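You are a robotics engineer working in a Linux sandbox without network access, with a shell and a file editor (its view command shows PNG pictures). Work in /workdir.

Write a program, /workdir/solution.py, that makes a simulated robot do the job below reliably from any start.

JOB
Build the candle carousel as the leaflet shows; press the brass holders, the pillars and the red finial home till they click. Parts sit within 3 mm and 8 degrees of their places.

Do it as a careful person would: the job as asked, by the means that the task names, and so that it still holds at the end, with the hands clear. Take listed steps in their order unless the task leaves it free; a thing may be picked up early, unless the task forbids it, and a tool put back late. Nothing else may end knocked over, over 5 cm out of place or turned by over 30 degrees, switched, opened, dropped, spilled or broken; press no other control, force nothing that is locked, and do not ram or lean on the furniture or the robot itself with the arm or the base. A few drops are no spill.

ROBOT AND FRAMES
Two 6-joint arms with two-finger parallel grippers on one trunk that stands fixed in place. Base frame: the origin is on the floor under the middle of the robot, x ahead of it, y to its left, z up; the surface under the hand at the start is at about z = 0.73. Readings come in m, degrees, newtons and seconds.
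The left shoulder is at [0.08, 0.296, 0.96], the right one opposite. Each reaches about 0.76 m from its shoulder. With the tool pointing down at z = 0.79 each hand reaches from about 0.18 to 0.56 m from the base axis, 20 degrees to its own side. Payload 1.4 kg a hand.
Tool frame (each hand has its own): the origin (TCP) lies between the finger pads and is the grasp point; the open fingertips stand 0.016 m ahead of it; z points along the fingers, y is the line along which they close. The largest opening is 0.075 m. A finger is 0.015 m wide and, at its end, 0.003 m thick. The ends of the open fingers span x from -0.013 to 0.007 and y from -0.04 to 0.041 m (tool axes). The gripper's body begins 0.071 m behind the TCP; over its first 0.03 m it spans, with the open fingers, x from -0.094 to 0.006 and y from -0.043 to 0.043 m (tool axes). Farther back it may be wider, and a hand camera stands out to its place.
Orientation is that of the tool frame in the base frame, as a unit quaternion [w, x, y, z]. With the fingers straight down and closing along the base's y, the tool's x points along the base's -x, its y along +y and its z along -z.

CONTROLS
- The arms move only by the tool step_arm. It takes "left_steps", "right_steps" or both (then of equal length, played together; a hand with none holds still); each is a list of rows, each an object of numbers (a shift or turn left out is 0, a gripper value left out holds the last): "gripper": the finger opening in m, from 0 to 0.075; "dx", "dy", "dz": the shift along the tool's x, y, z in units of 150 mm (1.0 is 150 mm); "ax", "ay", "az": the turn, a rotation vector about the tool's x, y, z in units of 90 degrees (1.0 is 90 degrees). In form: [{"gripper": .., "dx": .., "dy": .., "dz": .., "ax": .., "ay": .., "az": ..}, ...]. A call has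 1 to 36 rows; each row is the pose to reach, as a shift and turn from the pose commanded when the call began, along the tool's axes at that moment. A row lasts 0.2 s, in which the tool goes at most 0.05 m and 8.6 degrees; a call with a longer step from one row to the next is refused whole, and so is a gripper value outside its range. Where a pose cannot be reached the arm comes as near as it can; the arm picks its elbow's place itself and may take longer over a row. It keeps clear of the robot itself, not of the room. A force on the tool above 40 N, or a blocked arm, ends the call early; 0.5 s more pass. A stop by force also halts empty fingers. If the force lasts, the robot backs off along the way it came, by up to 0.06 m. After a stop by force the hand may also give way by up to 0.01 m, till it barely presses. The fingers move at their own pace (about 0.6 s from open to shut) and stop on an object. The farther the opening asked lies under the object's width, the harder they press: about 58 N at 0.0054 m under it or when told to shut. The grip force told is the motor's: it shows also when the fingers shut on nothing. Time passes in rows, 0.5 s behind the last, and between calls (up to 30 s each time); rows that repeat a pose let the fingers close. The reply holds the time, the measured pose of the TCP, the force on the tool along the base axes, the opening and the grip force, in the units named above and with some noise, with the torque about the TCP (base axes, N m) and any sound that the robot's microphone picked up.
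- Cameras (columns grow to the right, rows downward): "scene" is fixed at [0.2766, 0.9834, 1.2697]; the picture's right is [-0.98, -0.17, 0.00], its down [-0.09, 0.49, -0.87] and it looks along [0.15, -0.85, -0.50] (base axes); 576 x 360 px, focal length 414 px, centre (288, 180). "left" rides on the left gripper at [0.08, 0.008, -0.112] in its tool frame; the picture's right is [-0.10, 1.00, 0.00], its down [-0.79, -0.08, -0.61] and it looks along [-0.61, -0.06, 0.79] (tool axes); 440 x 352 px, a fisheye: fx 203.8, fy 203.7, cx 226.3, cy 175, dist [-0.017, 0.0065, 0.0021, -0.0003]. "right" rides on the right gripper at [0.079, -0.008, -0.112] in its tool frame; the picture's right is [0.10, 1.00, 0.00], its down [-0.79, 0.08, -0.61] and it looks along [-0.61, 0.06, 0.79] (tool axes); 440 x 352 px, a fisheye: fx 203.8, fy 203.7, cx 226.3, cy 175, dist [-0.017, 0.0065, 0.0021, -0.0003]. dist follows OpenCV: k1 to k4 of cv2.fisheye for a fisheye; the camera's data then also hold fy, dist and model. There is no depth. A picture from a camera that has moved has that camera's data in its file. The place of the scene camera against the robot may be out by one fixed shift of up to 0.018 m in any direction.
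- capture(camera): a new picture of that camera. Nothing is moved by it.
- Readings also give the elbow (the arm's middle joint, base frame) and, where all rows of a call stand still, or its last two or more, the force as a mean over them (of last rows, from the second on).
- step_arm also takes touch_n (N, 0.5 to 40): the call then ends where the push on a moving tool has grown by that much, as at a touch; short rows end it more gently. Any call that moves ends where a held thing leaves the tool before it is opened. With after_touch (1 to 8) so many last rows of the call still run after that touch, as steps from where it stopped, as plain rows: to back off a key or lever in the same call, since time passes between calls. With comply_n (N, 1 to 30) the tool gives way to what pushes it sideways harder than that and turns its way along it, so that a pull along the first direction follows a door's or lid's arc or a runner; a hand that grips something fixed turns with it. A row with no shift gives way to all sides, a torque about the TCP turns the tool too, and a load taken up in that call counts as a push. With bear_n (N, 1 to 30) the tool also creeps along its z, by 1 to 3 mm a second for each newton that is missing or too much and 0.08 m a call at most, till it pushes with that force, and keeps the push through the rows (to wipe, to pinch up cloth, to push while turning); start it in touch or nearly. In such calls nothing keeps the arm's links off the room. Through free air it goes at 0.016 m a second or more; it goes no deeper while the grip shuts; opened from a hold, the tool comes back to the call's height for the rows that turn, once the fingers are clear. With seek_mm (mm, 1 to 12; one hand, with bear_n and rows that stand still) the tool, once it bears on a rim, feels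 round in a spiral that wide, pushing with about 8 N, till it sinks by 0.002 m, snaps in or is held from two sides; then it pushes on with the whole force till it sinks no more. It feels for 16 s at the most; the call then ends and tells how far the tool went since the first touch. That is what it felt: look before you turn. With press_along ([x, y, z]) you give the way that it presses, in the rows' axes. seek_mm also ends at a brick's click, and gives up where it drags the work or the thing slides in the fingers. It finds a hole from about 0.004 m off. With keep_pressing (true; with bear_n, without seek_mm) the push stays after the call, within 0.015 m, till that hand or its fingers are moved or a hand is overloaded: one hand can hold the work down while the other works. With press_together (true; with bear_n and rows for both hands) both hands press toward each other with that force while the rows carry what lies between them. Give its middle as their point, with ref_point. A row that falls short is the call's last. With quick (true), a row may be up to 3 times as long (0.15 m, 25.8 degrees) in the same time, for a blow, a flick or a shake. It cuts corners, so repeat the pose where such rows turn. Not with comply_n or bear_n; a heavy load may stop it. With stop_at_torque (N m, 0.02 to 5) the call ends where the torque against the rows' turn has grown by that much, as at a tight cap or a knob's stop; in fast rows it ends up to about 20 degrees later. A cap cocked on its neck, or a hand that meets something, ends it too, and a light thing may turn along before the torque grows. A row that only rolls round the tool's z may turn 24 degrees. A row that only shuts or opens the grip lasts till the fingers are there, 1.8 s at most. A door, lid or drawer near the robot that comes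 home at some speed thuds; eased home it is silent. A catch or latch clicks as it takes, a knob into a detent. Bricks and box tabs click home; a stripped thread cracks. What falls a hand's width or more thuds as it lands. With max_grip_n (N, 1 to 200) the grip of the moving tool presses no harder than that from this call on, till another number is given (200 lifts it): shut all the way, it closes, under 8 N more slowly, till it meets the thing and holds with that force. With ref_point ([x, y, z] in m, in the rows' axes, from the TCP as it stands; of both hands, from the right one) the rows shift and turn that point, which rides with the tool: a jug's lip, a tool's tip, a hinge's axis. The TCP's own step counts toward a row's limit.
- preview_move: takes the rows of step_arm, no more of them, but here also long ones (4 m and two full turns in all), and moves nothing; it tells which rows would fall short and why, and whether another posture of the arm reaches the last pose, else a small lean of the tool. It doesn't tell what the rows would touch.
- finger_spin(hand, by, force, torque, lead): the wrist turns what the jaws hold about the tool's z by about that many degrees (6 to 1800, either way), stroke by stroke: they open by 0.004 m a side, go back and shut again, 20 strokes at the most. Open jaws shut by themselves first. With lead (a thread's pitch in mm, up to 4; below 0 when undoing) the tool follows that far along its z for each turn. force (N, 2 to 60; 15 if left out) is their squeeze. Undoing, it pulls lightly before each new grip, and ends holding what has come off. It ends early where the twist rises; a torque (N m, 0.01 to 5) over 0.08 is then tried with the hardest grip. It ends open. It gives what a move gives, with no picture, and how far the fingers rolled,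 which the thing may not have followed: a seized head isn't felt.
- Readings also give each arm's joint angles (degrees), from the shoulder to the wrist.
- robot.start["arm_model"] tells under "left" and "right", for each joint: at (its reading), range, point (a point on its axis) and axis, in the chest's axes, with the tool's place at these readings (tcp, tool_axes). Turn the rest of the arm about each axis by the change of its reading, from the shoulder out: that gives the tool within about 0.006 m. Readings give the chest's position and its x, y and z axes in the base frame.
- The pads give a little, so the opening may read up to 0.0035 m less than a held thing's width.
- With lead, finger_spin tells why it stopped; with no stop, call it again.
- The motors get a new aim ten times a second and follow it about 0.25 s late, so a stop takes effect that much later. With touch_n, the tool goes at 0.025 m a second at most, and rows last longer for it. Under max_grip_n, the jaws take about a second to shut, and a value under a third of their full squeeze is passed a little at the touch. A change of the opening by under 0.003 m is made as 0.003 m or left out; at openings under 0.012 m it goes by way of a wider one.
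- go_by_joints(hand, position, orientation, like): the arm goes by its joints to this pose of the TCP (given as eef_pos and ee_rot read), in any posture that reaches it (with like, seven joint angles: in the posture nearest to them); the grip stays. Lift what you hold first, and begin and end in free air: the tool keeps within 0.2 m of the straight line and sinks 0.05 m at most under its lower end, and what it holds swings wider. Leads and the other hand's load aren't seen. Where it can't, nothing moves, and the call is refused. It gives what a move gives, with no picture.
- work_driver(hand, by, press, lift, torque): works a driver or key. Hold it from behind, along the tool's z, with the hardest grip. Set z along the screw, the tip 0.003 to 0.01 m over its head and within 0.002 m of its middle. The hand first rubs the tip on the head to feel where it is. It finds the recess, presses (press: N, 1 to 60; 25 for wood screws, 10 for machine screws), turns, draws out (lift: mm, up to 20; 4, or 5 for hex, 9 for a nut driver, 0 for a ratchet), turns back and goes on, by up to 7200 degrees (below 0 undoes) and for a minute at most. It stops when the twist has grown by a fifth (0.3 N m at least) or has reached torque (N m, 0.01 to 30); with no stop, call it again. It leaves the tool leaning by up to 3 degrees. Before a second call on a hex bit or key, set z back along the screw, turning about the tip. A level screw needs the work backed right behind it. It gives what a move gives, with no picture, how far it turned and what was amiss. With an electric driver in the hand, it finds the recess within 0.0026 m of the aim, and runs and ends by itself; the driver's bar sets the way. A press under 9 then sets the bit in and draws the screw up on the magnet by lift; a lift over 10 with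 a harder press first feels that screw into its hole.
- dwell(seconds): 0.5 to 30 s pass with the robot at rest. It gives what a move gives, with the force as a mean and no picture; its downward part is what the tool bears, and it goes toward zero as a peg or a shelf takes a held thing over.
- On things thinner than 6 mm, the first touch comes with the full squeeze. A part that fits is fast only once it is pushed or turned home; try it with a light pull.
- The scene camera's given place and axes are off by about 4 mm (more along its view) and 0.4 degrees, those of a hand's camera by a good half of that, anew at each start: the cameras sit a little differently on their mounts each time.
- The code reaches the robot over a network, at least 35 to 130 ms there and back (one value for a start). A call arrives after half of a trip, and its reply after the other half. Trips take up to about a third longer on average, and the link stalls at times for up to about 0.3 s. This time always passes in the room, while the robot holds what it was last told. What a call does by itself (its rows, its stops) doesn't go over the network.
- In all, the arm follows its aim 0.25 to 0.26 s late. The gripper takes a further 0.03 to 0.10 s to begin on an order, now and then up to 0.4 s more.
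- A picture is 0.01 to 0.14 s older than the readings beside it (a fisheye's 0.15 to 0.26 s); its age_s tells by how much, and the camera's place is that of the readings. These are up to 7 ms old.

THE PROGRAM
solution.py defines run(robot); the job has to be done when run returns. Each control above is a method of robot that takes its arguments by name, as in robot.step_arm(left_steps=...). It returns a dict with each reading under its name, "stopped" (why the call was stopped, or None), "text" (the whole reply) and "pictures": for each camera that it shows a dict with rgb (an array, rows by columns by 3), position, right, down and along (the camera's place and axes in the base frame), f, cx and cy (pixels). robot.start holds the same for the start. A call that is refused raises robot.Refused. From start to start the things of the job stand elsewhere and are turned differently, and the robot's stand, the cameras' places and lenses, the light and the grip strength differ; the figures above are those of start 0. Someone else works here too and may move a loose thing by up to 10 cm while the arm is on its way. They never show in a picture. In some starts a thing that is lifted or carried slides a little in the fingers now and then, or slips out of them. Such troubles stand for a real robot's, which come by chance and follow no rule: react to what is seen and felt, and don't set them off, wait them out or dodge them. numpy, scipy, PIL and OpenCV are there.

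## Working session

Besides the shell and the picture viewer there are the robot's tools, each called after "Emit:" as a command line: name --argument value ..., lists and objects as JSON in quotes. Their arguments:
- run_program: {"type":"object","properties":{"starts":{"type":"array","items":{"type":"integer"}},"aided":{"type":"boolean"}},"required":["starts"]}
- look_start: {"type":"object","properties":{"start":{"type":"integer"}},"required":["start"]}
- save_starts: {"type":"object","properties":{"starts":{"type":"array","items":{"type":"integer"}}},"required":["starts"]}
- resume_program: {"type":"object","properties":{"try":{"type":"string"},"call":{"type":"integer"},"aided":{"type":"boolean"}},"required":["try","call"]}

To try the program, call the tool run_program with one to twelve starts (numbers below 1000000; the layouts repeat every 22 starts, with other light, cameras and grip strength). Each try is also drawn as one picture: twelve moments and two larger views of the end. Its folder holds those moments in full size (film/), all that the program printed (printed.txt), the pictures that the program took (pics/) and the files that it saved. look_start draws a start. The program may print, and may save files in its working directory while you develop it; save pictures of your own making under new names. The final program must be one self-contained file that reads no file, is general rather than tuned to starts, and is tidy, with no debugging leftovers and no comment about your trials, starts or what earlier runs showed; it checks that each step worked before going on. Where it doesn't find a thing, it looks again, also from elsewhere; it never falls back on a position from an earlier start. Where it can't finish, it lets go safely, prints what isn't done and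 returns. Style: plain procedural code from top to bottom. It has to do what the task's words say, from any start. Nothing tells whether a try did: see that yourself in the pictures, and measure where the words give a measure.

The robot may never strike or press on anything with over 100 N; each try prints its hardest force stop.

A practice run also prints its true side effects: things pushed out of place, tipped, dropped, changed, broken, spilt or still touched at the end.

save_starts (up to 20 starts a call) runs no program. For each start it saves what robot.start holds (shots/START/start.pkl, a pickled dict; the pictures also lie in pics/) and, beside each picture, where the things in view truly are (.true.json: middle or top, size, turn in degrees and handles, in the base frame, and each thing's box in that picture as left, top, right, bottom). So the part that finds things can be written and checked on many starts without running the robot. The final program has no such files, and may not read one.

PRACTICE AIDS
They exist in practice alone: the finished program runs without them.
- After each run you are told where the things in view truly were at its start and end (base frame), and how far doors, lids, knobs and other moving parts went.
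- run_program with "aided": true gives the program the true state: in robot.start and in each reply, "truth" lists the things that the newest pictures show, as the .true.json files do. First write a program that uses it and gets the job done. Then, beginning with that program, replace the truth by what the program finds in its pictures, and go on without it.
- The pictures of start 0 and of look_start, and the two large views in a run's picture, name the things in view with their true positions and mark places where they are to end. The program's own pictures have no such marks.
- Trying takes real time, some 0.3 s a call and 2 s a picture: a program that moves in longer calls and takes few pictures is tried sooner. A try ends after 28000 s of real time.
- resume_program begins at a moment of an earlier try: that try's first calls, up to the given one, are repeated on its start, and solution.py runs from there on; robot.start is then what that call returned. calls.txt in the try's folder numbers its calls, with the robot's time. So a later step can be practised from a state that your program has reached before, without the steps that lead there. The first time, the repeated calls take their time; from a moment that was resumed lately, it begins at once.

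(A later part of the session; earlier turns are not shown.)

```bash
cd /workdir && cat src/40_space.py src/50_arm.py src/60_watch.py
```

```text
# ---------------------------------------------------------------- room to move

# height along the tool, x of the finger's far edge and its thickness (mm)
FINGER = [(14.5, -6, 3), (10, -10.5, 4.5), (4, -14, 6), (-3, -19.5, 7.2), (-11, -25, 9.4), (-20, -31, 12), (-31, -41, 16), (-45, -55, 20), (-59, -94, 24)]
WRIST = np.array([(x, y, -81, 12) for x in (-84, -62, -42, -22, 0) for y in (-34, -12, 12, 34)] + [(-44, 0, z, 33) for z in (-110, -135, -160, -185)]
                 + [(-88, 0, -166, 35), (89, 0, -124, 26)] + [(x, 0, -126, 11) for x in (-5, 10, 25, 40, 55)]) / 1000
TRUNK = [block('room', (400, 850, 76), (-45, 0, 775)), lathe('room', disc(50, 0, 700), (0, 0, 850))]
TRUNK += [lathe('room', disc(40, 0, 130), (60, y, 850)) for y in (-300, 300)]


def hand_balls(opening):
    """Rows of x, y, z, radius that fill the hand, in the tool's frame."""
    finger = [(x, side * (opening * 500 + thick / 2), z, thick / 2) for z, far, thick in FINGER for side in (-1, 1)
              for x in np.linspace(far + thick / 2, 7 - thick / 2, 4 + (z < -50))]
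    return np.vstack([np.array(finger) / 1000, WRIST])


def load_balls(kind):
    """Balls that fill a part, in its own frame."""
    balls = []
    for body in SHAPES[kind]:
        if 'size' in body:
            balls += [(0, y, .005, .012) for y in np.linspace(-.07, .07, 9)]
        for r, low, high in body.get('solids', ()):
            if r > .016:
                t = (high - low) / 2
                balls += [(x, y, low + t, t) for x, y, _ in ring(r - t, .015)[0] * (r - t)]
            else:
                balls += [(0, 0, z, r) for z in low + (high - low) * fractions(high - low, max(r, .008))[:, 0]]
    return np.array(balls)


def arm_balls(hand, Q, balls):
    """The centres and radii of the balls of hand and arm at the joint angles Q."""
    frames = chain(hand, Q)
    joints = [T[..., None, :3, 3] for T in frames]
    links = [joints[a] + (joints[a + 1] - joints[a]) * np.linspace(start, 1, n)[:, None] for a, start, n in ((1, .4, 4), (2, .15, 7))]
    centres = np.concatenate([apply(frames[-1], balls[:, :3])] + links, -2)
    return centres, np.r_[balls[:, 3], np.full(11, .04)]


def distance(body, X):
    Y = (X - body['T'][:3, 3]) @ body['T'][:3, :3]
    if 'size' in body:
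        d = np.abs(Y - body['middle']) - body['size'] / 2
        return norm(np.maximum(d, 0)) + np.minimum(d.max(-1), 0)
    r, low, high = np.array(body['solids']).T
    a, b = np.hypot(Y[:, 0], Y[:, 1])[:, None] - r, np.abs(Y[:, 2:] - (low + high) / 2) - (high - low) / 2
    return (np.hypot(np.maximum(a, 0), np.maximum(b, 0)) + np.minimum(np.maximum(a, b), 0)).min(1)


def room(hand, Q, balls, scene, allowance=0., cap=.05):
    """The least gap, up to cap, between arm and scene at each of the joint angles Q; balls far from the fingertips count as larger."""
    if not len(Q):
        return np.zeros(0)
    X, radius = arm_balls(hand, Q, balls)
    radius = radius + allowance * np.r_[np.clip(norm(balls[:, :3]) / .1 - .2, 0, 1), np.ones(11)]
    n, gap = len(radius), np.full(X.shape[0] * X.shape[1], cap)
    X, radius = X.reshape(-1, 3), np.tile(radius, len(Q))
    squares, lowest = (X * X).sum(1), X[:, 2] - radius - cap
    for body in scene:
        middle = apply(body['T'], body['middle'])
        top = middle[2] + (np.abs(body['T'][2, :3]) @ body['size'] / 2 if 'size' in body else body['reach'])
        near = np.nonzero((squares - 2 * X @ middle + middle @ middle < (body['reach'] + radius + cap) ** 2) & (lowest < top))[0]
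        if len(near):
            gap[near] = np.minimum(gap[near], distance(body, X[near]) - radius[near])
    return gap.reshape(-1, n).min(1)


def arm_bodies(hand, q, opening):
    """An arm at the joint angles q, as an obstacle for the other."""
    T, wide = forward(hand, q), opening * 1000
    X, radius = arm_balls(hand, q, WRIST)
    found = [dict(lathe('room', disc(1000 * r + 10, -1000 * r - 10, 1000 * r + 10)), T=pose(x)) for x, r in zip(X, radius) if r > .02]
    boxes = [((120, max(wide + 66, 100), 60), (-.043, 0, -.1)), ((62, wide + 44, 60), (-.019, 0, -.04)), ((110, 36, 36), (.03, 0, -.144))]
    return found + [dict(block('room', size), T=T @ pose(at)) for size, at in boxes]


def obstacles(hand, without=(), other_arm=True):
    """All that this hand may run into."""
    scene = bodies(('seen', 'backdrop', 'solid'), (hand,) + tuple(without))
    scene += [dict(body, T=pose(ARM[hand]['error'][6:9]) @ body['T']) for body in TRUNK]
    other = ARM[OTHER[hand]]
    return scene + (arm_bodies(OTHER[hand], other['true'], other['opening']) if other_arm else [])


def own_balls(hand):
    """The balls of the hand as it is, with what it carries."""
    balls = [hand_balls(ARM[hand]['opening'])]
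    for name, thing in WORLD.items():
        if thing['parent'] == hand:
            load = load_balls(thing['kind'])
            balls.append(np.column_stack([apply(thing['T'], load[:, :3]), load[:, 3]]))
    return np.vstack(balls)


def travel(a, b):
    """Roughly how far the hand goes between two sets of joint angles."""
    return norm((a - b) * [.5, .5, .4, .25, .18, .12])


def between(a, b, step):
    return np.linspace(a, b, int(np.ceil(travel(a, b) / step)) + 1)[1:] if travel(a, b) > 1e-9 else b[None]


def route(hand, goal, margin=.025):
    """Waypoints of a free path from the arm's place to the joint angles `goal`, or None."""
    start, balls, scene = ARM[hand]['true'], own_balls(hand), obstacles(hand)
    ends = room(hand, np.array([start, goal]), balls, scene)
    if ends[1] < .004:
        return None

    def free(a, b):
        Q = between(a, b, .012)
        need = np.minimum(ends[0] - .003 + .2 * travel(Q, start), ends[1] - .003 + .2 * travel(Q, goal))
        good = room(hand, Q, balls, scene) >= np.minimum(need, margin)
        return Q[:len(Q) if good.all() else good.argmin()], good.all()

    if free(start, goal)[1]:
        return [goal]
    trees = [[[start]], [[goal]]]
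    for attempt in range(200):
        target = start + (goal - start) * RNG.random() + RNG.standard_normal(6) * min(.15 + .01 * attempt, .7) - [0, .3, .1, 0, 0, 0]
        target, tips = np.clip(target, LOW, HIGH), {}
        for side in (attempt % 2, 1 - attempt % 2):
            branch = min(trees[side], key=lambda path: travel(path[-1], target))
            Q, reached = free(branch[-1], target)
            if not len(Q):
                break
            target, tips[side] = Q[-1], branch + [Q[-1]]
            trees[side].append(tips[side])
        if len(tips) == 2 and reached:
            path, short = tips[0] + tips[1][-2::-1], [start]
            while len(path) > 1:
                path = path[next(i for i in range(len(path) - 1, 0, -1) if i == 1 or free(path[0], path[i])[1]):]
                short.append(path[0])
            return short[1:]
    return None


# ---------------------------------------------------------------- what the arms read, and where they truly are

WIDE = .075
BACKLASH = np.radians([.35, 0, 0, 0, 0, 0])
DRIFT = spread(1.1, .25)
STIFFNESS = np.array([80, 80, 80, 10, 10, 10])
MOUNT = {'left': pose((.0795, .0077, -.1121), turn(np.radians([-28.45, -31.36, 91.76]))),
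         'right': pose((.0795, -.0077, -.1121), turn(np.radians([-30.58, -27.72, 81.08])))}
# the outline of a fingertip as its camera sees it (mm, y from the finger's inner face)
TIP = np.array([(-31.1, 0, -21.4), (-21.1, 0, -5.4), (-14.2, 0, 3.7), (-8.2, .4, 13.7), (4.8, .8, 18.6), (4.8, 3.8, 16.7),
                (4.8, 5.4, 7.7), (4.8, 7.2, -3.3), (4.8, 11.2, -17.3)]) / 1000


def read_joints(reply, hand):
    """The joint readings, sharpened by the finer reading of the tool's pose."""
    a, s = np.radians(reply[hand + '_joint angles']), -SIDE[hand]
    q = np.array([s * a[0], a[1], a[3], a[4], s * (a[5] - np.pi / 2), s * a[6]])
    read = pose(reply[hand + '_eef_pos'] + ARM[hand]['error'][6:9], Rotation.from_quat(np.roll(reply[hand + '_ee_rot'], -1)).as_matrix())
    weight = np.repeat([1e4, 1.2e3], 3)
    J = np.vstack([jacobian(hand, q, read[:3, 3]) * weight[:, None], np.eye(6) / 6e-4])
    return q + np.linalg.lstsq(J, np.r_[change(forward(hand, q), read) * weight, np.zeros(6)], rcond=None)[0]


def wake(robot):
    """An arm's error has 20 terms: 6 joint offsets, the shoulder's shift (3) and lean (2), 3 for sag and 6 local ones."""
    WORLD.clear()
    for hand in SIDE:
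        sizes = np.r_[np.radians([2, 1.2, 1.2, 2.5, 2.5, 2.5]), .014, .014, .005, .008, .008, .04, .03, .1, np.sqrt(np.diag(DRIFT))]
        arm = ARM[hand] = dict(error=np.zeros(20), cov=np.diag(sizes ** 2), slack=np.zeros(6), mount=MOUNT[hand], mount_cov=spread(2.5, .001),
                               lag=np.radians([.35, 1.4, 1, 1.2, .7, .5]), sag=np.zeros(6), kick=np.radians([1.05, 2.8, 2, 2.05, 1.6, 1.2]), still=True)
        arm['q'] = arm['aim'] = read_joints(robot.start, hand)
    note(robot.start)


def error_gain(hand, q, point):
    """How the pose of a point that rides on the tool depends on the terms of the arm's error."""
    T, J, eye = forward(hand, q), jacobian(hand, q, point), np.eye(3)
    sag = J * jacobian(hand, q, apply(T, (-.03, 0, -.12)))[2]
    lean = np.vstack([np.cross(eye, point - shoulder(hand)).T, eye])
    local = np.vstack([np.cross(eye, point - T[:3, 3]).T, eye])
    return np.hstack([J, np.eye(6, 3), lean[:, :2], sag[:, 1:4], np.eye(6, 3), local])


def reckon(hand):
    arm = ARM[hand]
    q = arm['q'] + arm['slack'] + arm['error'][:6]
    T = forward(hand, q)
    arm['T'] = moved(T, error_gain(hand, q, T[:3, 3])[:, 9:] @ arm['error'][9:])
    arm['true'] = inverse(hand, arm['T'])


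def note(reply):
    """Takes in a reply. What is known of an arm's local error fades as the arm moves on."""
    for hand, arm in ARM.items():
        q = read_joints(reply, hand)
        keep = np.exp(-max(travel(q, arm['q']) - .0005, 0) / .2)
        fade = np.r_[np.ones(14), np.full(6, keep)]
        arm['error'], arm['cov'] = arm['error'] * fade, arm['cov'] * np.outer(fade, fade)
        arm['cov'][14:, 14:] += (1 - keep ** 2) * DRIFT
        arm['slack'] = np.clip(arm['slack'] - (q - arm['q']), -BACKLASH / 2, BACKLASH / 2)
        arm.update(q=q, opening=reply[hand + '_opening'], force=np.array(reply[hand + '_wrist_force']))
        reckon(hand)
    return reply


def follow(hand, view):
    """Sets the hand to where its fresh view was taken from."""
    ARM[hand]['error'][14:] += change(where(hand), view['T'] @ inv(ARM[hand]['mount']))
    reckon(hand)


def learn(hand, H, expected, view):
    """Updates the arm's error from a camera pose that was expected and then measured."""
    arm = ARM[hand]
    S = H @ arm['cov'] @ H.T
    gain = arm['cov'] @ H.T @ np.linalg.inv(S)
    arm['error'] = arm['error'] + gain @ change(expected, view['T'])
    arm['cov'] = arm['cov'] - gain @ (S - view['cov']) @ gain.T
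    reckon(hand)
    follow(hand, view)


def calibrate(hand, view):
    """Finds the camera's place on its hand from the outline of the empty fingers."""
    arm, rows = ARM[hand], []
    for side in (-1, 1):
        P = (TIP + [0, arm['opening'] / 2, 0]) * [1, side, 1]
        rows += [np.r_[a + f * (b - a), (a - b) * side] for a, b in zip(P[:-1], P[1:]) for f in (.125, .375, .625, .875)]
    X, tangent = np.split(np.array(rows), 2, 1)
    bare = dict(view, T=arm['mount'])
    for sigma in (4, 2, 1):
        edge = dict(X=X, side=unit(np.cross(X - bare['T'][:3, 3], tangent)), want=np.tile([0, 0, 1.2], (len(X), 1)))
        d, quality, gain = search(bare, edge, sigma)
        x, cov = solve(-twist(gain, X, bare['T']), d, quality, sigma, np.linalg.inv(arm['mount_cov']), change(arm['mount'], bare['T']))
        bare['T'] = moved(bare['T'], x)
    arm['mount'], arm['mount_cov'] = bare['T'], cov + spread(.4, .001)


def hide_hand(view, hand, border):
    T, half = where(hand), ARM[hand]['opening'] / 2
    for side in (-1, 1):
        levels = [[(x, side * (half + y / 1000), z / 1000) for x in (far / 1000, .007) for y in (0, thick)] for z, far, thick in [(16, -4, 3)] + FINGER + [(-75, -94, 26)]]
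        for a, b in zip(levels[:-1], levels[1:]):
            hide(view, apply(T, a + b), border)


def hide_arm(view, hand):
    X, radius = arm_balls(hand, ARM[hand]['true'], WRIST)
    for x, r in zip(X, radius):
        across = np.linalg.svd((x - view['T'][:3, 3])[None])[2][1:]
        if norm(x - view['T'][:3, 3]) > 1.5 * r:
            hide(view, x + (r + .004) * ring(1, 1)[0][:, :2] @ across, 2)


def shoot(robot, hand, bare=False):
    """A picture from where the hand is believed to be, with both hands masked out."""
    if not ARM[hand]['still'] or not ARM[OTHER[hand]]['still']:
        note(robot.dwell(seconds=.5))
        for arm in ARM.values():
            arm['still'] = True
    view = develop(robot.capture(camera=hand)['pictures'][hand])
    if bare:
        calibrate(hand, view)
    view['T'], view['hand'] = where(hand) @ ARM[hand]['mount'], hand
    hide_hand(view, hand, 2)
    hide_hand(view, OTHER[hand], 1)
    hide_arm(view, OTHER[hand])
    return view


def place_view(hand, view, touched=False):
    """Locates a view's camera against the kit; this also corrects the arm's error. After a touch, arm and base may have given way."""
    arm, expected = ARM[hand], view['T']
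    H = error_gain(hand, arm['true'], expected[:3, 3])
    arm['cov'][14:, 14:] += spread(2, .5) if touched else spread(.3, .08)
    base = where('base')
    locate(view, H @ arm['cov'] @ H.T, spread((2, 2, .01), (.01, .01, 1)) if touched else spread((.1, .1, .01), (.01, .01, .05)))
    if view['fit'] > .25:
        learn(hand, H, expected, view)
    else:
        view['T'], view['cov'] = expected, H @ arm['cov'] @ H.T
        put('base', base)
    return view


def look(robot, hand, bare=False, touched=False):
    return place_view(hand, shoot(robot, hand, bare), touched)


# ---------------------------------------------------------------- moving

def rows(hand, Q, opening=None):
    steps = inv(forward(hand, ARM[hand]['aim'])) @ forward(hand, Q)
    values = np.hstack([steps[:, :3, 3] / .15, rotvec(steps[:, :3, :3]) / (np.pi / 2)])
    grip = {} if opening is None else {'gripper': float(opening)}
    return {hand + '_steps': [dict(zip(('dx', 'dy', 'dz', 'ax', 'ay', 'az'), row), **grip) for row in values.tolist()]}


def allowed(robot, hand, Q):
    """Whether the robot would let the arm follow these true joint angles."""
    Q = Q[np.unique(np.linspace(0, len(Q) - 1, 30).round().astype(int))] - (ARM[hand]['true'] - ARM[hand]['q'])
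    try:
        return leeway(Q[-1]) > 0 and 'fall short' not in robot.preview_move(**rows(hand, np.clip(Q, LOW, HIGH)))['text']
    except robot.Refused:
        return False


def resume(robot, hand):
    """After a stop the arm's aim is not known; this sets it to where the arm is."""
    arm = ARM[hand]
    arm['aim'], arm['still'] = np.clip(arm['q'] + arm['sag'], LOW, HIGH), False
    T = forward(hand, arm['aim'])
    try:
        note(robot.go_by_joints(hand=hand, position=(T[:3, 3] - arm['error'][6:9]).tolist(),
                                orientation=np.roll(Rotation.from_matrix(T[:3, :3]).as_quat(), 1).tolist()))
    except robot.Refused as refusal:
        say('resume refused', refusal)  #D
        arm['aim'] = arm['q']


def command(robot, hand, Q, opening=None, **options):
    """Sends rows of motor aims; returns the last reply."""
    arm, Q = ARM[hand], np.clip(Q, LOW, HIGH)
    for first in range(0, len(Q), 36):
        reply = note(robot.step_arm(**rows(hand, Q[first:first + 36], opening), quick=True, **options))
        arm['aim'], arm['still'] = Q[first:first + 36][-1], False
        heard(hand, reply)  #D
        if reply['stopped']:
            resume(robot, hand)
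            break
    return reply


def drive(robot, hand, Q, opening=None):
    """Follows true joint angles row by row. Each aim leads by the joint's friction, which is learned on the way."""
    arm = ARM[hand]
    Q = np.asarray(Q) - (arm['true'] - arm['q'] - arm['slack'])
    steps = np.diff(np.vstack([arm['q'] + arm['slack'], Q]), axis=0)
    way = np.clip(steps / np.radians(.08), -1, 1)
    Q = Q + way * BACKLASH / 2
    reply = command(robot, hand, Q + way * arm['lag'] + arm['sag'], opening)
    if not reply['stopped']:
        short = np.clip(Q[-1] - arm['q'], -.015, .015) * (np.abs(way[-2:].sum(0)) == 2)
        arm['lag'] = np.clip(arm['lag'] + .2 * short * way[-1], 0, .06)
        arm['sag'] = arm['sag'] + .2 * short
    return reply


def ease(Q, step=.035):
    """Rows along the waypoints Q that start and end gently."""
    s = np.r_[0, np.cumsum(np.maximum(travel(Q[1:], Q[:-1]), np.abs(np.diff(Q, axis=0)).sum(1) * .12) + 1e-9)]
    f = np.linspace(0, 1, int(np.ceil(1.4 * s[-1] / step)) + 3)[1:]
    f = f - .8 * np.sin(2 * np.pi * f) / (2 * np.pi)
    return np.stack([np.interp(f * s[-1], s, column) for column in Q.T], 1)


def go(robot, hand, T, opening=None):
    """Takes the hand to a pose along a free path; tells whether there was one."""
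    goal = inverse(hand, T)
    for margin in (.03, .05, .015) if leeway(goal) > -1 else ():
        path = route(hand, goal, margin)
        Q = path and ease(np.array([ARM[hand]['true']] + path))
        if path and allowed(robot, hand, Q):
            return not drive(robot, hand, Q, opening)['stopped']
    say('no way for', hand, T[:3, 3], 'leeway %.0f' % leeway(goal), 'gaps', room(hand, np.array([ARM[hand]['true'], goal]), own_balls(hand), obstacles(hand)) * 1000)  #D
    return False


def straight(hand, T0, T1, n):
    x = change(T0, T1)
    return inverse(hand, np.array([moved(T0, f * x) for f in np.linspace(0, 1, n + 1)[1:]]))


def glide(robot, hand, T, step=.008, opening=None):
    """Moves the hand along a straight line."""
    Q = straight(hand, where(hand), T, 10)
    return drive(robot, hand, ease(np.vstack([ARM[hand]['true'], Q]), step), opening)


def grip(robot, hand, opening):
    arm = ARM[hand]
    return command(robot, hand, [arm['q'] + arm['sag']] * 5, opening)


def nudge(robot, hand, dq):
    """A small step of some joints. A short pulse frees a joint from its friction for a moment; its size is learned."""
    arm, gain = ARM[hand], np.array([.5, .5, .5, .38, .32, .5])
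    q, way = arm['q'], np.sign(dq)
    dq = dq + (arm['slack'] + way * BACKLASH / 2) * np.abs(way)
    small = np.abs(dq) < np.radians([.7, .5, .5, .9, .7, .7])
    rest, lead = q + arm['sag'], dq + way * arm['lag']
    pulse = np.where(small, way * arm['kick'] + dq / gain, lead + .5 * way * arm['lag'])
    reply = command(robot, hand, [rest, rest + pulse, rest + np.where(small, dq, lead)])
    short = (q + dq - arm['q']) * way * small
    arm['kick'] = arm['kick'] + np.clip(.5 * short / gain + np.radians(.15) * (short > .8 * np.abs(dq)), -.008, .008)
    return reply


def settle(robot, hand, point, target, tolerance, tries=6):
    """Nudges a point of the tool to a target until it is within the tolerance along x, y and z; tells whether it is."""
    for attempt in range(tries + 1):
        at = apply(where(hand), point)
        miss = (target - at) / tolerance
        if norm(miss) < 1 or attempt == tries:
            return norm(miss) < 1
        J, options = jacobian(hand, ARM[hand]['true'], at), []
        J = np.vstack([J[:3] / np.reshape(tolerance, (-1, 1)), J[3:] / np.radians(3)])
        for joints in ([3], [4], [0], [3, 4], [0, 3], [1, 3, 4], [0, 1, 3], [2, 4], [1, 2, 4], [0, 1, 2]):
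            dq = np.zeros(6)
            dq[joints] = np.linalg.lstsq(J[:, joints], np.r_[miss, 0, 0, 0], rcond=None)[0]
            doubt = (np.radians([.05, .15, .15, .05, .04, .05]) + .15 * np.abs(dq)) * (dq != 0)
            options.append((norm(J @ dq - np.r_[miss, 0, 0, 0]) ** 2 + .5 * np.sum((J * doubt) ** 2), dq))
        nudge(robot, hand, min(options, key=lambda option: option[0])[1])


# ---------------------------------------------------------------- choosing where to look from

def vantages(hand, X, across, ahead, n=2500):
    """Tool poses, best first, from which this hand's camera sees the points X and much of the kit, if it can square to the
    direction `across`. They keep clear of the other arm, also at the joint angles `ahead`."""
    target, mount, other = X.mean(0), ARM[hand]['mount'], OTHER[hand]
    azimuth, rise = bearing(hand, target) + RNG.uniform(-110, 110, n), RNG.uniform(8 if target[2] < MAT + .1 else -5, 60, n)
    reach = RNG.uniform(.13, .33, n)
    sight = (spin(2, np.radians(azimuth)) @ spin(1, np.radians(rise)))[:, :3, 0]
    eye = target - sight * reach[:, None]
    T = pointing(np.zeros(3), azimuth + RNG.uniform(-45, 45, n), 90 - rise - RNG.uniform(-5, 40, n))
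    T[:, :3, 3] = eye - T[:, :3, :3] @ mount[:3, 3]
    seen, Q = unit(apply(inv(T @ mount), X)), inverse(hand, T)
    clear = (seen[..., 1] < -.2) | ((np.abs(seen[..., 0]) < .18) & (seen[..., 1] < .05))
    good = (leeway(Q) > 4) & (clear & (seen[..., 2] > .76)).all(1)
    T, Q, eye, sight, reach = T[good], Q[good], eye[good], sight[good], reach[good]
    if not len(T):
        return T
    scene = obstacles(hand) + [body for q in ahead for body in arm_bodies(other, q, WIDE)]
    load = [name for name in WORLD if WORLD[name]['parent'] == other]
    gap = room(hand, Q, own_balls(hand), scene + [dict(b, T=pose(-.05 * UP) @ b['T']) for b in bodies(('seen', 'solid')) if b['names'][0] in load])
    balls, radius = arm_balls(other, ARM[other]['true'], hand_balls(ARM[other]['opening']))
    scene, shown = [b for b in bodies(('seen',)) if b['names'][0] not in load], np.zeros(len(T))
    for x in X:
        D = unit(eye - x)
        blocked = ((balls - x) @ D.T > 0) & (norm(balls - x)[:, None] ** 2 - ((balls - x) @ D.T) ** 2 < (radius[:, None] + .002) ** 2)
        shown += ~blocked.any(0) & (cast([b for b in scene if distance(b, x[None])[0] > .001], x, D)[0] > reach)
    marks = unit(apply(inv(T @ mount), apply(where('base'), .108 * ring(1, .5)[0] + .02 * UP)))
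    kit = ((marks[..., 1] < .15) & (marks[..., 2] > .62)).mean(1)
    score = shown / len(X) * .13 / reach * np.minimum(gap / .03, 1) * (.3 + .7 * kit) * (.15 + norm(np.cross(sight, across)) ** 2)
    order = np.argsort(.08 * travel(Q, ARM[hand]['true']) - score)
    return T[order[gap[order] > .018]]


def watch(robot, hand, X, across, ahead=()):
    """Takes the hand to a place from which its camera sees the points X."""
    return any(go(robot, hand, T, WIDE) for T in vantages(hand, X, across, ahead)[:5])
```

```bash
cd /workdir && cat src/70_find.py src/72_seek.py src/80_plan.py
```

```text
# ---------------------------------------------------------------- finding the kit

def in_kit(x, y, z=0):
    return where('kit') @ pose(np.array([x, y, z]) / 1000)


def lay_out(T):
    """Enters the kit as it is packed."""
    WORLD.clear()
    add('kit', T)
    add('base', T, 'kit')
    add('crossbar', in_kit(118, -240, 12.5), 'kit')
    for i in range(4):
        add(f'candle {i}', in_kit(-145, -170 - 60 * i), 'kit')
    for i in range(2):
        add(f'pillar {i}', in_kit(25, -165 - 65 * i, 3), 'kit')


def guess_kit(view):
    """Where the grey mat with the brown base on it matches a plan view of the picture best."""
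    step, best = .005, (-2, None)
    x, y = np.meshgrid(np.arange(0, 1.1, step), np.arange(-.8, .9, step), indexing='ij')
    uv = project(view, np.dstack([x, y, 0 * x + MAT + .008]))
    seen = lookup(view['mask'], uv).astype(np.float32)
    warmth = np.minimum(lookup(view['colours'][..., :2].sum(2), uv), 1.2) * seen
    u, v = np.meshgrid(np.arange(-46, 47) * step, np.arange(-90, 91) * step, indexing='ij')
    for yaw in np.radians([0, -10, 10, -20, 20]):
        a, b = u * np.cos(yaw) + v * np.sin(yaw), v * np.cos(yaw) - u * np.sin(yaw)
        used = ((np.abs(a + .02) < .195) & (np.abs(b) < .43)).astype(np.float32)
        warm = used * ((np.abs(a + .02) > .17) | (np.abs(b) > .4) | (np.hypot(a, b) < .108))
        n, k, w, wk, ww = [cv2.matchTemplate(image, kernel, cv2.TM_CCORR)
                           for image, kernel in ((seen, used), (seen, warm), (warmth, used), (warmth, warm), (warmth * warmth, used))]
        score = (n * wk - w * k) / np.sqrt(np.maximum((n * k - k * k) * (n * ww - w * w), 1e5)) * np.minimum(n / 5000, 1) - .4 * abs(yaw)
        i, j = np.unravel_index(score.argmax(), score.shape)
        best = max(best, (score[i, j], pose((x[i + 46, 0], y[0, j + 90], MAT)) @ spin(2, yaw)), key=lambda item: item[0])
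    return best[1]


# bearing from the shoulder, distance, tilt and yaw of poses that overlook the table (left arm; mirrored for the right)
OVERLOOKS = [(-35, .3, 12, -15), (0, .38, 22, 0), (-50, .23, 0, -10), (5, .19, 0, 0), (42, .28, 6, 10)]


def overlook(robot, hand, toward, reach, tilt, yaw):
    point = SHOULDER[hand] + reach * turn(UP * np.radians(SIDE[hand] * toward))[:, 0] + UP * (.05 if tilt > 10 else .025)
    return go(robot, hand, pointing(point, SIDE[hand] * yaw, tilt), WIDE)


def park(robot, hand):
    if norm(where(hand)[:3, 3] - SHOULDER[hand] - [.2, .035 * SIDE[hand], .025]) > .03:
        overlook(robot, hand, 10, .2, 0, 10)


def look_down(robot, hand, point, swing=0):
    """A view from high above on a point of the table."""
    toward, distance = SIDE[hand] * bearing(hand, point), norm(point[:2] - SHOULDER[hand][:2])
    reach = np.clip(distance - .08, .2, .38)
    overlook(robot, hand, toward, reach, np.clip(np.degrees(np.arctan2(distance - reach + .08, .34)) - 15, -10, 35), toward / 2 + swing)
    return look(robot, hand, bare=ARM[hand]['opening'] > WIDE - .002)


def find_kit(robot, hand):
    """Ties an arm to the kit, and enters the kit if it is not known yet; returns the view that did it, or None."""
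    for place in OVERLOOKS:
        overlook(robot, hand, *place)
        view = shoot(robot, hand, bare=True)
        expected, guess, known = view['T'], guess_kit(view), 'kit' in WORLD
        if not known:
            lay_out(guess)
        view['T'] = where('kit') @ inv(guess) @ expected
        for _ in range(2):
            locate(view, spread((12, 12, 7), 2.5), spread(.01, .01))
            if view['fit'] > .45:
                learn(hand, error_gain(hand, ARM[hand]['true'], expected[:3, 3]), expected, view)
                return view
        if not known:
            WORLD.clear()
    return None


# ---------------------------------------------------------------- finding loose parts

# how a part may lie: degrees between its axis and the vertical
RESTS = {'holder': (0, 42, 105, 180), 'fir': (0, 90, 101), 'finial': (0, 90, 114), 'candle': (0, 90), 'pillar': (0, 90),
         'turntable': (0, 29, 42, 108), 'fan': (0,), 'crossbar': (0,), 'base': (0,)}
SHADES = np.array([[.5, -.5, 0], [.5, .5, .35], [0, 0, 1]])


def shown(kind):
    return [body for body in SHAPES[kind] if body['role'] in VISIBLE]


def middle(name):
    return apply(where(name), apply(SHAPES[WORLD[name]['kind']][0]['T'], SHAPES[WORLD[name]['kind']][0]['middle']))


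def resting(kind, R):
    """How high a part's origin lies above the ground when it is turned by R."""
    if kind == 'crossbar':
        return 0 * R[..., 2, 2]
    r, z = np.vstack([body['profile'] for body in shown(kind) if 'profile' in body]).T
    return (r * norm(R[..., :2, 2])[..., None] - z * R[..., 2, 2, None]).max(-1)


def grounds(X):
    """The heights of table, mat and base, each with the mask of the points X that may rest on it."""
    x, y, _ = apply(inv(where('kit')), X).T
    off_mat = np.maximum(np.abs(x + .02) - .17, np.abs(y) - .4)
    off_base = norm(X[:, :2] - where('base')[:2, 3]) - .108
    on_table = (x > -.245) & (x < .19) & (y < .455) & (y > -.58)
    return [(TABLE, on_table & (off_mat > -.003)), (MAT, (off_mat < .015) & (off_base > 0)), (MAT + .02, off_base < .005)]


def evidence(view, without):
    """For each material, from -1 to 1: how much more each pixel looks like it than like the known scene; and that scene's depth."""
    y, x = np.mgrid[:224:2, :view['mask'].shape[1]:2]
    scene, names = bodies(VISIBLE, without) + [b for b in bodies(('solid',)) if b['colour'] == 'room'], list(MATERIALS)
    depth, index = cast(scene, view['T'][:3, 3], rays(view, np.column_stack([x.ravel(), y.ravel()]) + .5))
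    label = np.array([-1 if b['role'] == 'solid' else names.index(b['colour']) for b in scene] + [names.index('room')])[index]
    depth, label = [a.reshape(x.shape).repeat(2, 0).repeat(2, 1) for a in (depth, label)]
    colours, usable = view['colours'][:224], (view['mask'][:224] > 0) & (label >= 0)
    mat = usable & (label == 0)
    shades = (colours - np.median(colours[mat] if mat.any() else colours.reshape(-1, 3), 0)) @ SHADES.T
    like = [(1 + (((shades - SHADES @ m[:3]) / m[3:]) ** 2).sum(2) / 5) ** -4 / np.prod(m[3:]) for m in MATERIALS.values()]
    for name in ('white', 'rack'):
        like[names.index(name)] += 2000 * (view['image'][:224].min(2) > 235)
    known = sum((cv2.dilate(np.float32(label == i), np.ones((3, 3))) + .05) * p for i, p in enumerate(like)) + 1
    return {name: np.float32((1.05 * p - known) / (.95 * p + known) * usable) for name, p in zip(names, like)}, depth


def sightings(kind, views, proofs, count):
    """The likeliest places of the middles of parts of this kind, by the colour of their main body."""
    body, step = shown(kind)[-1 if kind == 'fan' else 0], .004
    x, y = np.meshgrid(np.arange(-.27, .2, step), np.arange(-.58, .48, step), indexing='ij')
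    X = apply(where('kit'), np.column_stack([x.ravel(), y.ravel(), 0 * x.ravel()]))
    width = .06 if kind == 'fan' else .5 * norm(body['size'][::2]) if kind == 'crossbar' else .7 * body['profile'][:, 0].max()
    options = []
    for height in (0, .013, .03):
        total, seen = 0, .7
        for view, (proof, _) in zip(views, proofs):
            uv = project(view, (X + UP * height).reshape(x.shape + (3,)))
            total += lookup(np.pad(np.maximum(proof[body['colour']], 0), ((0, 1), (0, 0))), uv)
            seen += lookup(view['mask'], uv)
        options.append(cv2.GaussianBlur(np.float32(total / seen), (0, 0), .7 * width / step).ravel())
    score, found = np.max(options, 0) - 2 * ~np.any([ok for _, ok in grounds(X)], 0), []
    while len(found) < count and score.max() > .03:
        i = score.argmax()
        found.append(X[i] + UP * (0, .013, .03)[np.argmax(options, 0)[i]])
        score[norm(X - X[i]) < width + .018] = -2
    return found


def match(kind, views, proofs, point, radius):
    """Lays each way in which the part may rest near a point over the views; returns scores and poses, best first."""
    parts, turns = shown(kind), {'fan': range(0, 36, 6), 'crossbar': range(0, 180, 6)}.get(kind, range(0, 360, 15))
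    R = np.array([spin(2, np.radians(a)) @ spin(1, np.radians(t)) for t in RESTS[kind] for a in (turns if t % 180 or kind in ('fan', 'crossbar') else [0])])
    centre = SHAPES[kind][0]['middle']
    reach = max(norm(apply(b['T'], b['middle']) - centre) + b['reach'] for b in parts[:3])
    x, y = np.meshgrid(*[np.linspace(-radius, radius, 21)] * 2)
    X = point * [1, 1, 0] + np.column_stack([x.ravel(), y.ravel(), 0 * x.ravel()])
    X = np.vstack([X[ok] + UP * z for z, ok in grounds(X)])
    if not len(X):
        return []
    T = pose(UP * resting(kind, R[:, :3, :3])[:, None] - apply(R, centre[None])[:, 0] * [1, 1, 0]) @ R
    heights, total, area = apply(T, centre[None])[:, 0], np.zeros((len(T), len(X))), np.zeros(len(T))
    for view, (proof, depth) in zip(views, proofs):
        eye, at = view['T'][:3, 3], project(view, point)
        scale = 1.1 * view['f'][0] / norm(point - eye)
        if not lookup(cv2.dilate(view['mask'], np.ones((9, 9))), at[None]):
            continue
        pixel = max(reach * scale / 24, .7)
        inner, outer = [np.arange(-n, n + 1) * pixel for n in (int(reach * scale / pixel) + 2, int((reach + 1.5 * radius + .03) * scale / pixel) + 4)]
        D, uv = rays(view, at + np.dstack(np.meshgrid(inner, inner)).reshape(-1, 2)), at + np.dstack(np.meshgrid(outer, outer))
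        open_ = lookup(np.float32(depth > norm(point - eye) - .015), uv) * (np.abs(uv - view['centre']) < [220, 175]).all(2) * (uv[..., 1] < 223)
        patches = {b['colour']: np.float32(lookup(proof[b['colour']], uv) * open_) for b in parts}
        for i in range(len(T)):
            _, index = cast([dict(b, T=pose(point - heights[i]) @ T[i] @ b['T']) for b in parts], eye, D)
            label = np.array([b['colour'] for b in parts] + [''])[index].reshape(len(inner), -1)
            scores = sum(cv2.matchTemplate(patch, np.float32(label == colour), cv2.TM_CCORR) for colour, patch in patches.items())
            total[i] += lookup(scores, (project(view, X + heights[i]) - at) / pixel + (len(scores) - 1) / 2)[:] * pixel ** 2
            area[i] += (index >= 0).sum() * pixel ** 2 * (lookup(view['mask'], uv) * open_)[len(scores) // 2:, len(scores) // 2:][:len(inner), :len(inner)][label != ''].mean()
    best = total.argmax(1)
    return sorted([(total[i, j] / (np.median(area) + 30), pose(X[j]) @ T[i]) for i, j in enumerate(best)], key=lambda item: -item[0])


def cover(name, views, proofs):
    """How well the colours within the thing's outline agree with it: the sum over its pixels in plain sight, and their number."""
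    parts, total, area = [b for b in bodies(VISIBLE) if b['names'][0] == name], 0, 0
    for view, (proof, depth) in zip(views, proofs):
        size = int(1.2 * view['f'][0] * max(norm(apply(b['T'], b['middle']) - middle(name)) + b['reach'] for b in parts) / norm(middle(name) - view['T'][:3, 3]))
        offsets = np.arange(-size, size + 1, 1 + size // 40)
        uv = (project(view, middle(name)).round() + np.dstack(np.meshgrid(offsets, offsets)).reshape(-1, 2)).astype(int)
        uv = uv[(uv >= 0).all(1) & (uv < depth.shape[::-1]).all(1)]
        t, index = cast(parts, view['T'][:3, 3], rays(view, uv))
        seen = (t < depth[uv[:, 1], uv[:, 0]]) & (view['mask'][uv[:, 1], uv[:, 0]] > 0)
        total += sum(proof[b['colour']][uv[:, 1], uv[:, 0]][seen & (index == i)].sum() for i, b in enumerate(parts)) * (1 + size // 40) ** 2
        area += seen.sum() * (1 + size // 40) ** 2
    return total, area


def face_holes(name, views, period):
    """Turns a thing about its axis to where its holes are darkest and the firs on it greenest."""
    T, holes, scores = where(name), SHAPES[WORLD[name]['kind']][0]['holes'], []
    firs = [other for other in WORLD if WORLD[other]['parent'] == name and WORLD[other]['kind'] == 'fir']
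    turns = np.radians(np.arange(-period / 2, period / 2, 2))
    for a in turns:
        put(name, T @ spin(2, a))
        X, score = apply(where(name), holes[:, :3]), 0
        for view in views:
            around = project(view, X[:, None] + np.vstack([np.zeros(3), 1.9 * holes[0, 3] * ring(1, 1)[0] @ T[:3, :3].T]))
            light = lookup(view['colours'], around)[..., 2]
            score += np.sum(np.clip(np.sort(light[:, 1:], 1)[:, 1] - light[:, 0], 0, .5) * lookup(view['mask'], around[:, 0]))
            for fir in firs:
                uv = project(view, apply(where(fir), UP * np.array([[.02], [.034], [.046]])))
                score += np.mean(np.clip(lookup(view['colours'], uv) @ [-1, 1, 0], 0, 1) * lookup(view['mask'], uv))
        scores.append(score)
    put(name, T @ spin(2, turns[np.argmax(np.convolve(scores, [1, 2, 1], 'same'))]))


def examine(name, views, guesses):
    """Measures a loose part from each of some guesses at its pose and keeps the best; tells whether edges and colours agree with that."""
    proofs, results = [evidence(view, (name,)) for view in views], []
    for T in guesses:
        put(name, T)
        upright = abs(T[2, 2]) > .99
        doubt = spread((3, 3, 4 if WORLD[name]['kind'] == 'turntable' and len(views) > 1 else 1), (1.5, 1.5, 4) if upright else (3, 3, 7))
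        share = fit({name: doubt}, views, wide=upright)
        if WORLD[name]['kind'] == 'turntable':
            face_holes(name, views, 120)
            share = fit({name: doubt}, views)
        results.append((share - .1 * (T[2, 2] < -.9),) + cover(name, views, proofs) + (where(name),))
    scale = np.median([area for _, _, area, _ in results]) + 30
    share, total, area, T = max(results, key=lambda result: result[0] + result[1] / scale)
    say('   examine', name, ' '.join('t%.0f:%.2f+%.2f' % (angle(r[3][:3, 2], UP), r[0], r[1] / scale) for r in results))  #D
    put(name, T)
    WORLD[name]['views'] = views
    return min(share, total / (area + 30)) > .15 and share + total / (area + 30) > .6


def distinct(matches, count):
    """The best few of the matches that differ clearly in the direction of their axis."""
    kept = []
    for score, T in matches:
        if len(kept) < count and score > matches[0][0] - .2 and all(angle(T[:3, 2], other[:3, 2]) > 35 for other in kept):
            kept.append(T)
    return kept


def nearest(views, point, count):
    """The indices of the nearest views that show a point."""
    showing = [i for i, view in enumerate(views) if lookup(view['mask'], project(view, point[None]))[0]]
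    return sorted(showing, key=lambda i: norm(views[i]['T'][:3, 3] - point))[:count]


def leash(kind):
    """How far from a sighting a part's middle may lie."""
    return .035 if kind in ('fan', 'turntable', 'crossbar', 'pillar', 'base') else .018


def spot(names, views):
    """Enters those of the missing parts that the views show."""
    for kind in dict.fromkeys(name.split()[0] for name in names):
        missing, proofs, found = [name for name in names if name.split()[0] == kind], [evidence(view, ()) for view in views], []
        for point in sightings(kind, views, proofs, len(missing) + 3):
            near = nearest(views, point, 3)
            found.append((match(kind, [views[i] for i in near], [proofs[i] for i in near], point, leash(kind)), [views[i] for i in near]))
        for matches, near in sorted([item for item in found if item[0] and item[0][0][0] > .1], key=lambda item: -item[0][0][0]):
            point = apply(matches[0][1], SHAPES[kind][0]['middle'])
            if missing and all(norm(middle(other) - point) > .02 for other in WORLD if WORLD[other]['kind'] == kind):
                add(missing[0], matches[0][1])
                if examine(missing[0], near, distinct(matches, 3)):
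                    missing.pop(0)
                else:
                    del WORLD[missing[0]]


def still_there(name, view):
    """Checks and refines a part's pose with a close view."""
    kind, point = WORLD[name]['kind'], middle(name)
    if WORLD[name]['parent']:
        return examine(name, [view], [where(name)])
    matches = match(kind, [view], [evidence(view, (name,))], point, .018)
    if not matches or matches[0][0] < .2:
        return False
    views = [view] + WORLD[name]['views'][:2] * int(norm(apply(matches[0][1], SHAPES[kind][0]['middle']) - point) < .014)
    return examine(name, views, [where(name)] * (len(views) > 1) + distinct(matches, 4))


PARTS = ['fan', 'turntable', 'crossbar'] + [f'{kind} {i}' for kind, n in (('pillar', 2), ('fir', 3), ('holder', 4), ('candle', 4)) for i in range(n)] + ['finial']
SURVEY = [('left', -120, 120), ('left', -90, 340), ('right', -120, -110), ('right', -60, -370)]


def survey(robot, views=(), near=None):
    """Looks over the table until every part is known; if given, first around the point `near`. Tells whether all are."""
    views = list(views)
    for attempt in range(3):
        places = [(hand, in_kit(x + 40 * attempt, y + 50 * (0, 1, -1)[attempt])[:3, 3]) for hand, x, y in SURVEY]
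        if near is not None and not attempt:
            hand = min(SIDE, key=lambda h: norm(near - SHOULDER[h]))
            places = [(hand, near + [0, y, 0]) for y in (-.06, .06)]
        for hand, point in places:
            park(robot, OTHER[hand])
            views.append(look_down(robot, hand, point, 25 * (0, 1, -1)[attempt]))
        spot([name for name in PARTS if name not in WORLD], views)
        if all(name in WORLD for name in PARTS):
            return True
    return False


# ---------------------------------------------------------------- choosing how to hold a part

PAD = np.array([-.002, 0, .008])
# in mm: the width between the pads, the opening to come and go with, the places along the part to hold it by, and how deep it sits in its seat
GRIPS = {'holder': (21.4, 36, (21, 24), 9), 'pillar': (17.6, 32, (62, 82, 117), 11), 'turntable': (7, 32, (95, 130), 23),
         'fir': (26, 39, (20, 24), 7), 'candle': (14, 28, (38, 48), 16), 'crossbar': (25, 36, (-68, -26, 0, 18, 26, 68), 58),
         'fan': (30, 44, (27, 30), 40), 'finial': (19.6, 33, (9, 12, 15), 9)}
# the rests on which a part may be laid down for a new grip
LAYS = {'holder': (42, 105), 'fir': (90,), 'finial': (0, 90), 'candle': (90,), 'pillar': (90,), 'turntable': (29,), 'fan': (0,), 'crossbar': (0,)}
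REGRIP = 1.6


def likes(kind):
    """The turns about its axis that leave a part alike."""
    return spin(2, np.radians(range(0, 360, {'turntable': 120, 'crossbar': 180}.get(kind, 10))))


@functools.cache
def holds(kind):
    """The ways to hold a part, as tool poses in its frame."""
    width, _, places, _ = GRIPS[kind]
    if kind == 'crossbar':
        return np.array([pose((0, y / 1000, .005)) @ spin(1, np.radians(across)) @ pointing(np.zeros(3), 90, along) @ pose(-PAD - UP * less)
                         for y in places for along in range(-32, 49, 8) for across in range(-36, 37, 6) for less in (.002, .004)])
    yaws, shallow = (range(0, 120, 12), (0,)) if kind == 'turntable' else ((0,), (0, .003))
    G = np.array([pointing(UP * s / 1000, yaw, tilt) @ pose(-PAD - UP * less) for s in places for tilt in range(-119, 120, 7) for yaw in yaws for less in shallow])
    balls = hand_balls(width / 1000)
    X = apply(G, balls[:, :3]).reshape(-1, 3)
    gap = np.min([distance(body, X) for body in SHAPES[kind] if 'profile' in body], 0).reshape(len(G), -1) - balls[:, 3]
    return G[(gap > np.where(balls[:, 2] < -.07, .004, -.0007)).all(1)]


def awkward(kind, G):
    """How ill the holds G suit the seating of a part."""
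    lean = np.degrees(np.arctan2(-G[:, 2, 0], -G[:, 2, 2]))
    pad = apply(G, PAD[None])[:, 0]
    shallow = np.abs(pad[:, 2] - .005) if kind == 'crossbar' else norm(pad[:, :2])
    return (lean / np.where(lean > 0, 50, 32)) ** 2 + (G[:, 2, 1] / .45) ** 2 + (norm(pad) / .14) ** 2 + 80 * shallow


def backed(T, distance):
    return T @ pose((0, 0, -distance))


def strain(hand, name, T, rise):
    """How tight it is for the open hand to reach the tool poses T along its fingers, and to rise from them; infinite where it cannot."""
    shape, T = T.shape[:-2], T.reshape(-1, 4, 4)
    cost, live = np.full(len(T), np.inf), np.nonzero(T[:, 2, 2] < -.2)[0]
    live = live[leeway(inverse(hand, T[live])) > 2]
    T = T[live]
    Q = inverse(hand, np.array([T, backed(T, .02), backed(T, .05), pose(UP * rise / 2) @ T, pose(UP * rise) @ T]))
    slack, gap = leeway(Q).min(0), np.full(len(live), .015)
    scene, balls = obstacles(hand, [name], False), hand_balls(GRIPS[WORLD[name]['kind']][1] / 1000)
    for q in Q:
        good = (slack > 2) & (gap > .0005)
        gap[good] = np.minimum(gap[good], room(hand, q[good], balls, scene, .007, .015))
    good = (slack > 2) & (gap > .0005)
    cost[live[good]] = (.003 / (gap[good] + .001)) ** 2 + (4 / slack[good]) ** 2
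    return cost.reshape(shape)


def seating(hand, name, G, seats):
    """For each hold: the cost of the best way to seat the part, and the part's pose then."""
    kind = WORLD[name]['kind']
    goals = (np.array(seats)[:, None] @ likes(kind)).reshape(-1, 4, 4)
    cost = strain(hand, name, goals @ G[:, None], GRIPS[kind][3] / 1000 + .014)
    return cost.min(1) + awkward(kind, G), goals[cost.argmin(1)]


def free_rests(name):
    """Poses in which the part could lie on the mat, clear of all else."""
    kind, n = WORLD[name]['kind'], 3000
    R = spin(2, RNG.uniform(0, 2 * np.pi, n)) @ spin(1, np.radians(RNG.choice(LAYS[kind], n)))
    T = where('kit') @ pose(np.column_stack([RNG.uniform(-.16, .05, n), RNG.uniform(-.36, .36, n), resting(kind, R[:, :3, :3])])) @ R
    balls = load_balls(kind)
    X = apply(T, balls[:, :3]).reshape(-1, 3)
    gap = np.min([distance(b, X) for b in bodies(('seen', 'solid'), [name]) if b['colour'] != 'mat'], 0).reshape(n, -1) - balls[:, 3]
    on_mat = (np.abs(apply(inv(where('kit')), X)[:, :2] + [.02, 0]) < [.16, .39]).all(1).reshape(n, -1)
    return T[((gap > .018) & on_mat).all(1)][:max(30000 // len(holds(kind)), 40)]


def laying(hand, name, G, rests):
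    """The cost of the hand at each rest with each hold, and the part's pose then."""
    goals = rests[:, None] @ spin(2, np.radians([0, 180] if WORLD[name]['kind'] != 'turntable' else [0, 120, 240]))
    cost = strain(hand, name, goals @ G[:, None, None], .03)
    return cost.min(2), goals[np.arange(len(rests)), cost.argmin(2)]


def detours(name, seats):
    """Rests for the part, each with the cost of seating it from there."""
    rests, G = free_rests(name), holds(WORLD[name]['kind'])
    direct, at_rest = [np.concatenate([costs(hand, name, G, goals)[0] for hand in SIDE]) for costs, goals in ((seating, seats), (laying, rests))]
    onward = direct
    for _ in range(2):
        values = (at_rest + onward[:, None]).min(0) + REGRIP
        onward = np.minimum(direct, (at_rest + values).min(1))
    return rests[np.isfinite(values)], values[np.isfinite(values)]


def choose(hand, name, G, seats, detour):
    """For each hold: the cost of the rest of the work, the pose to bring the part to, and whether that is its seat."""
    cost, goals = seating(hand, name, G, seats)
    if detour is None or not len(detour[0]):
        return cost, goals, np.full(len(G), True)
    lay, poses = laying(hand, name, G, detour[0])
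    best, ways = (lay + detour[1]).argmin(1), np.arange(len(G))
    via = lay[ways, best] + detour[1][best]
    return np.minimum(cost, via), np.where((cost <= via)[:, None, None], goals, poses[ways, best]), cost <= via


def plan(name, seats, detour=None):
    """The best way to take a loose part: its cost, the hand and the tool's pose."""
    kind, options = WORLD[name]['kind'], [(np.inf, None, None)]
    for hand in SIDE:
        T = where(name) @ likes(kind) @ holds(kind)[:, None]
        take = strain(hand, name, T, .04)
        for tried in WORLD[name].get('tried', ()):
            take += 1.5 * np.exp(-(angle(T[..., :3, 1] * np.sign(T[..., :3, 1] @ tried[:3, 1])[..., None], tried[:3, 1]) + angle(T[..., :3, 2], tried[:3, 2])) / 25)
        ways = np.nonzero(np.isfinite(take.min(1)))[0]
        if len(ways):
            cost = take[ways].min(1) + choose(hand, name, holds(kind)[ways], seats, detour)[0]
            way = ways[cost.argmin()]
            options.append((cost.min(), hand, T[way, take[way].argmin()]))
    return min(options, key=lambda option: option[0])
```

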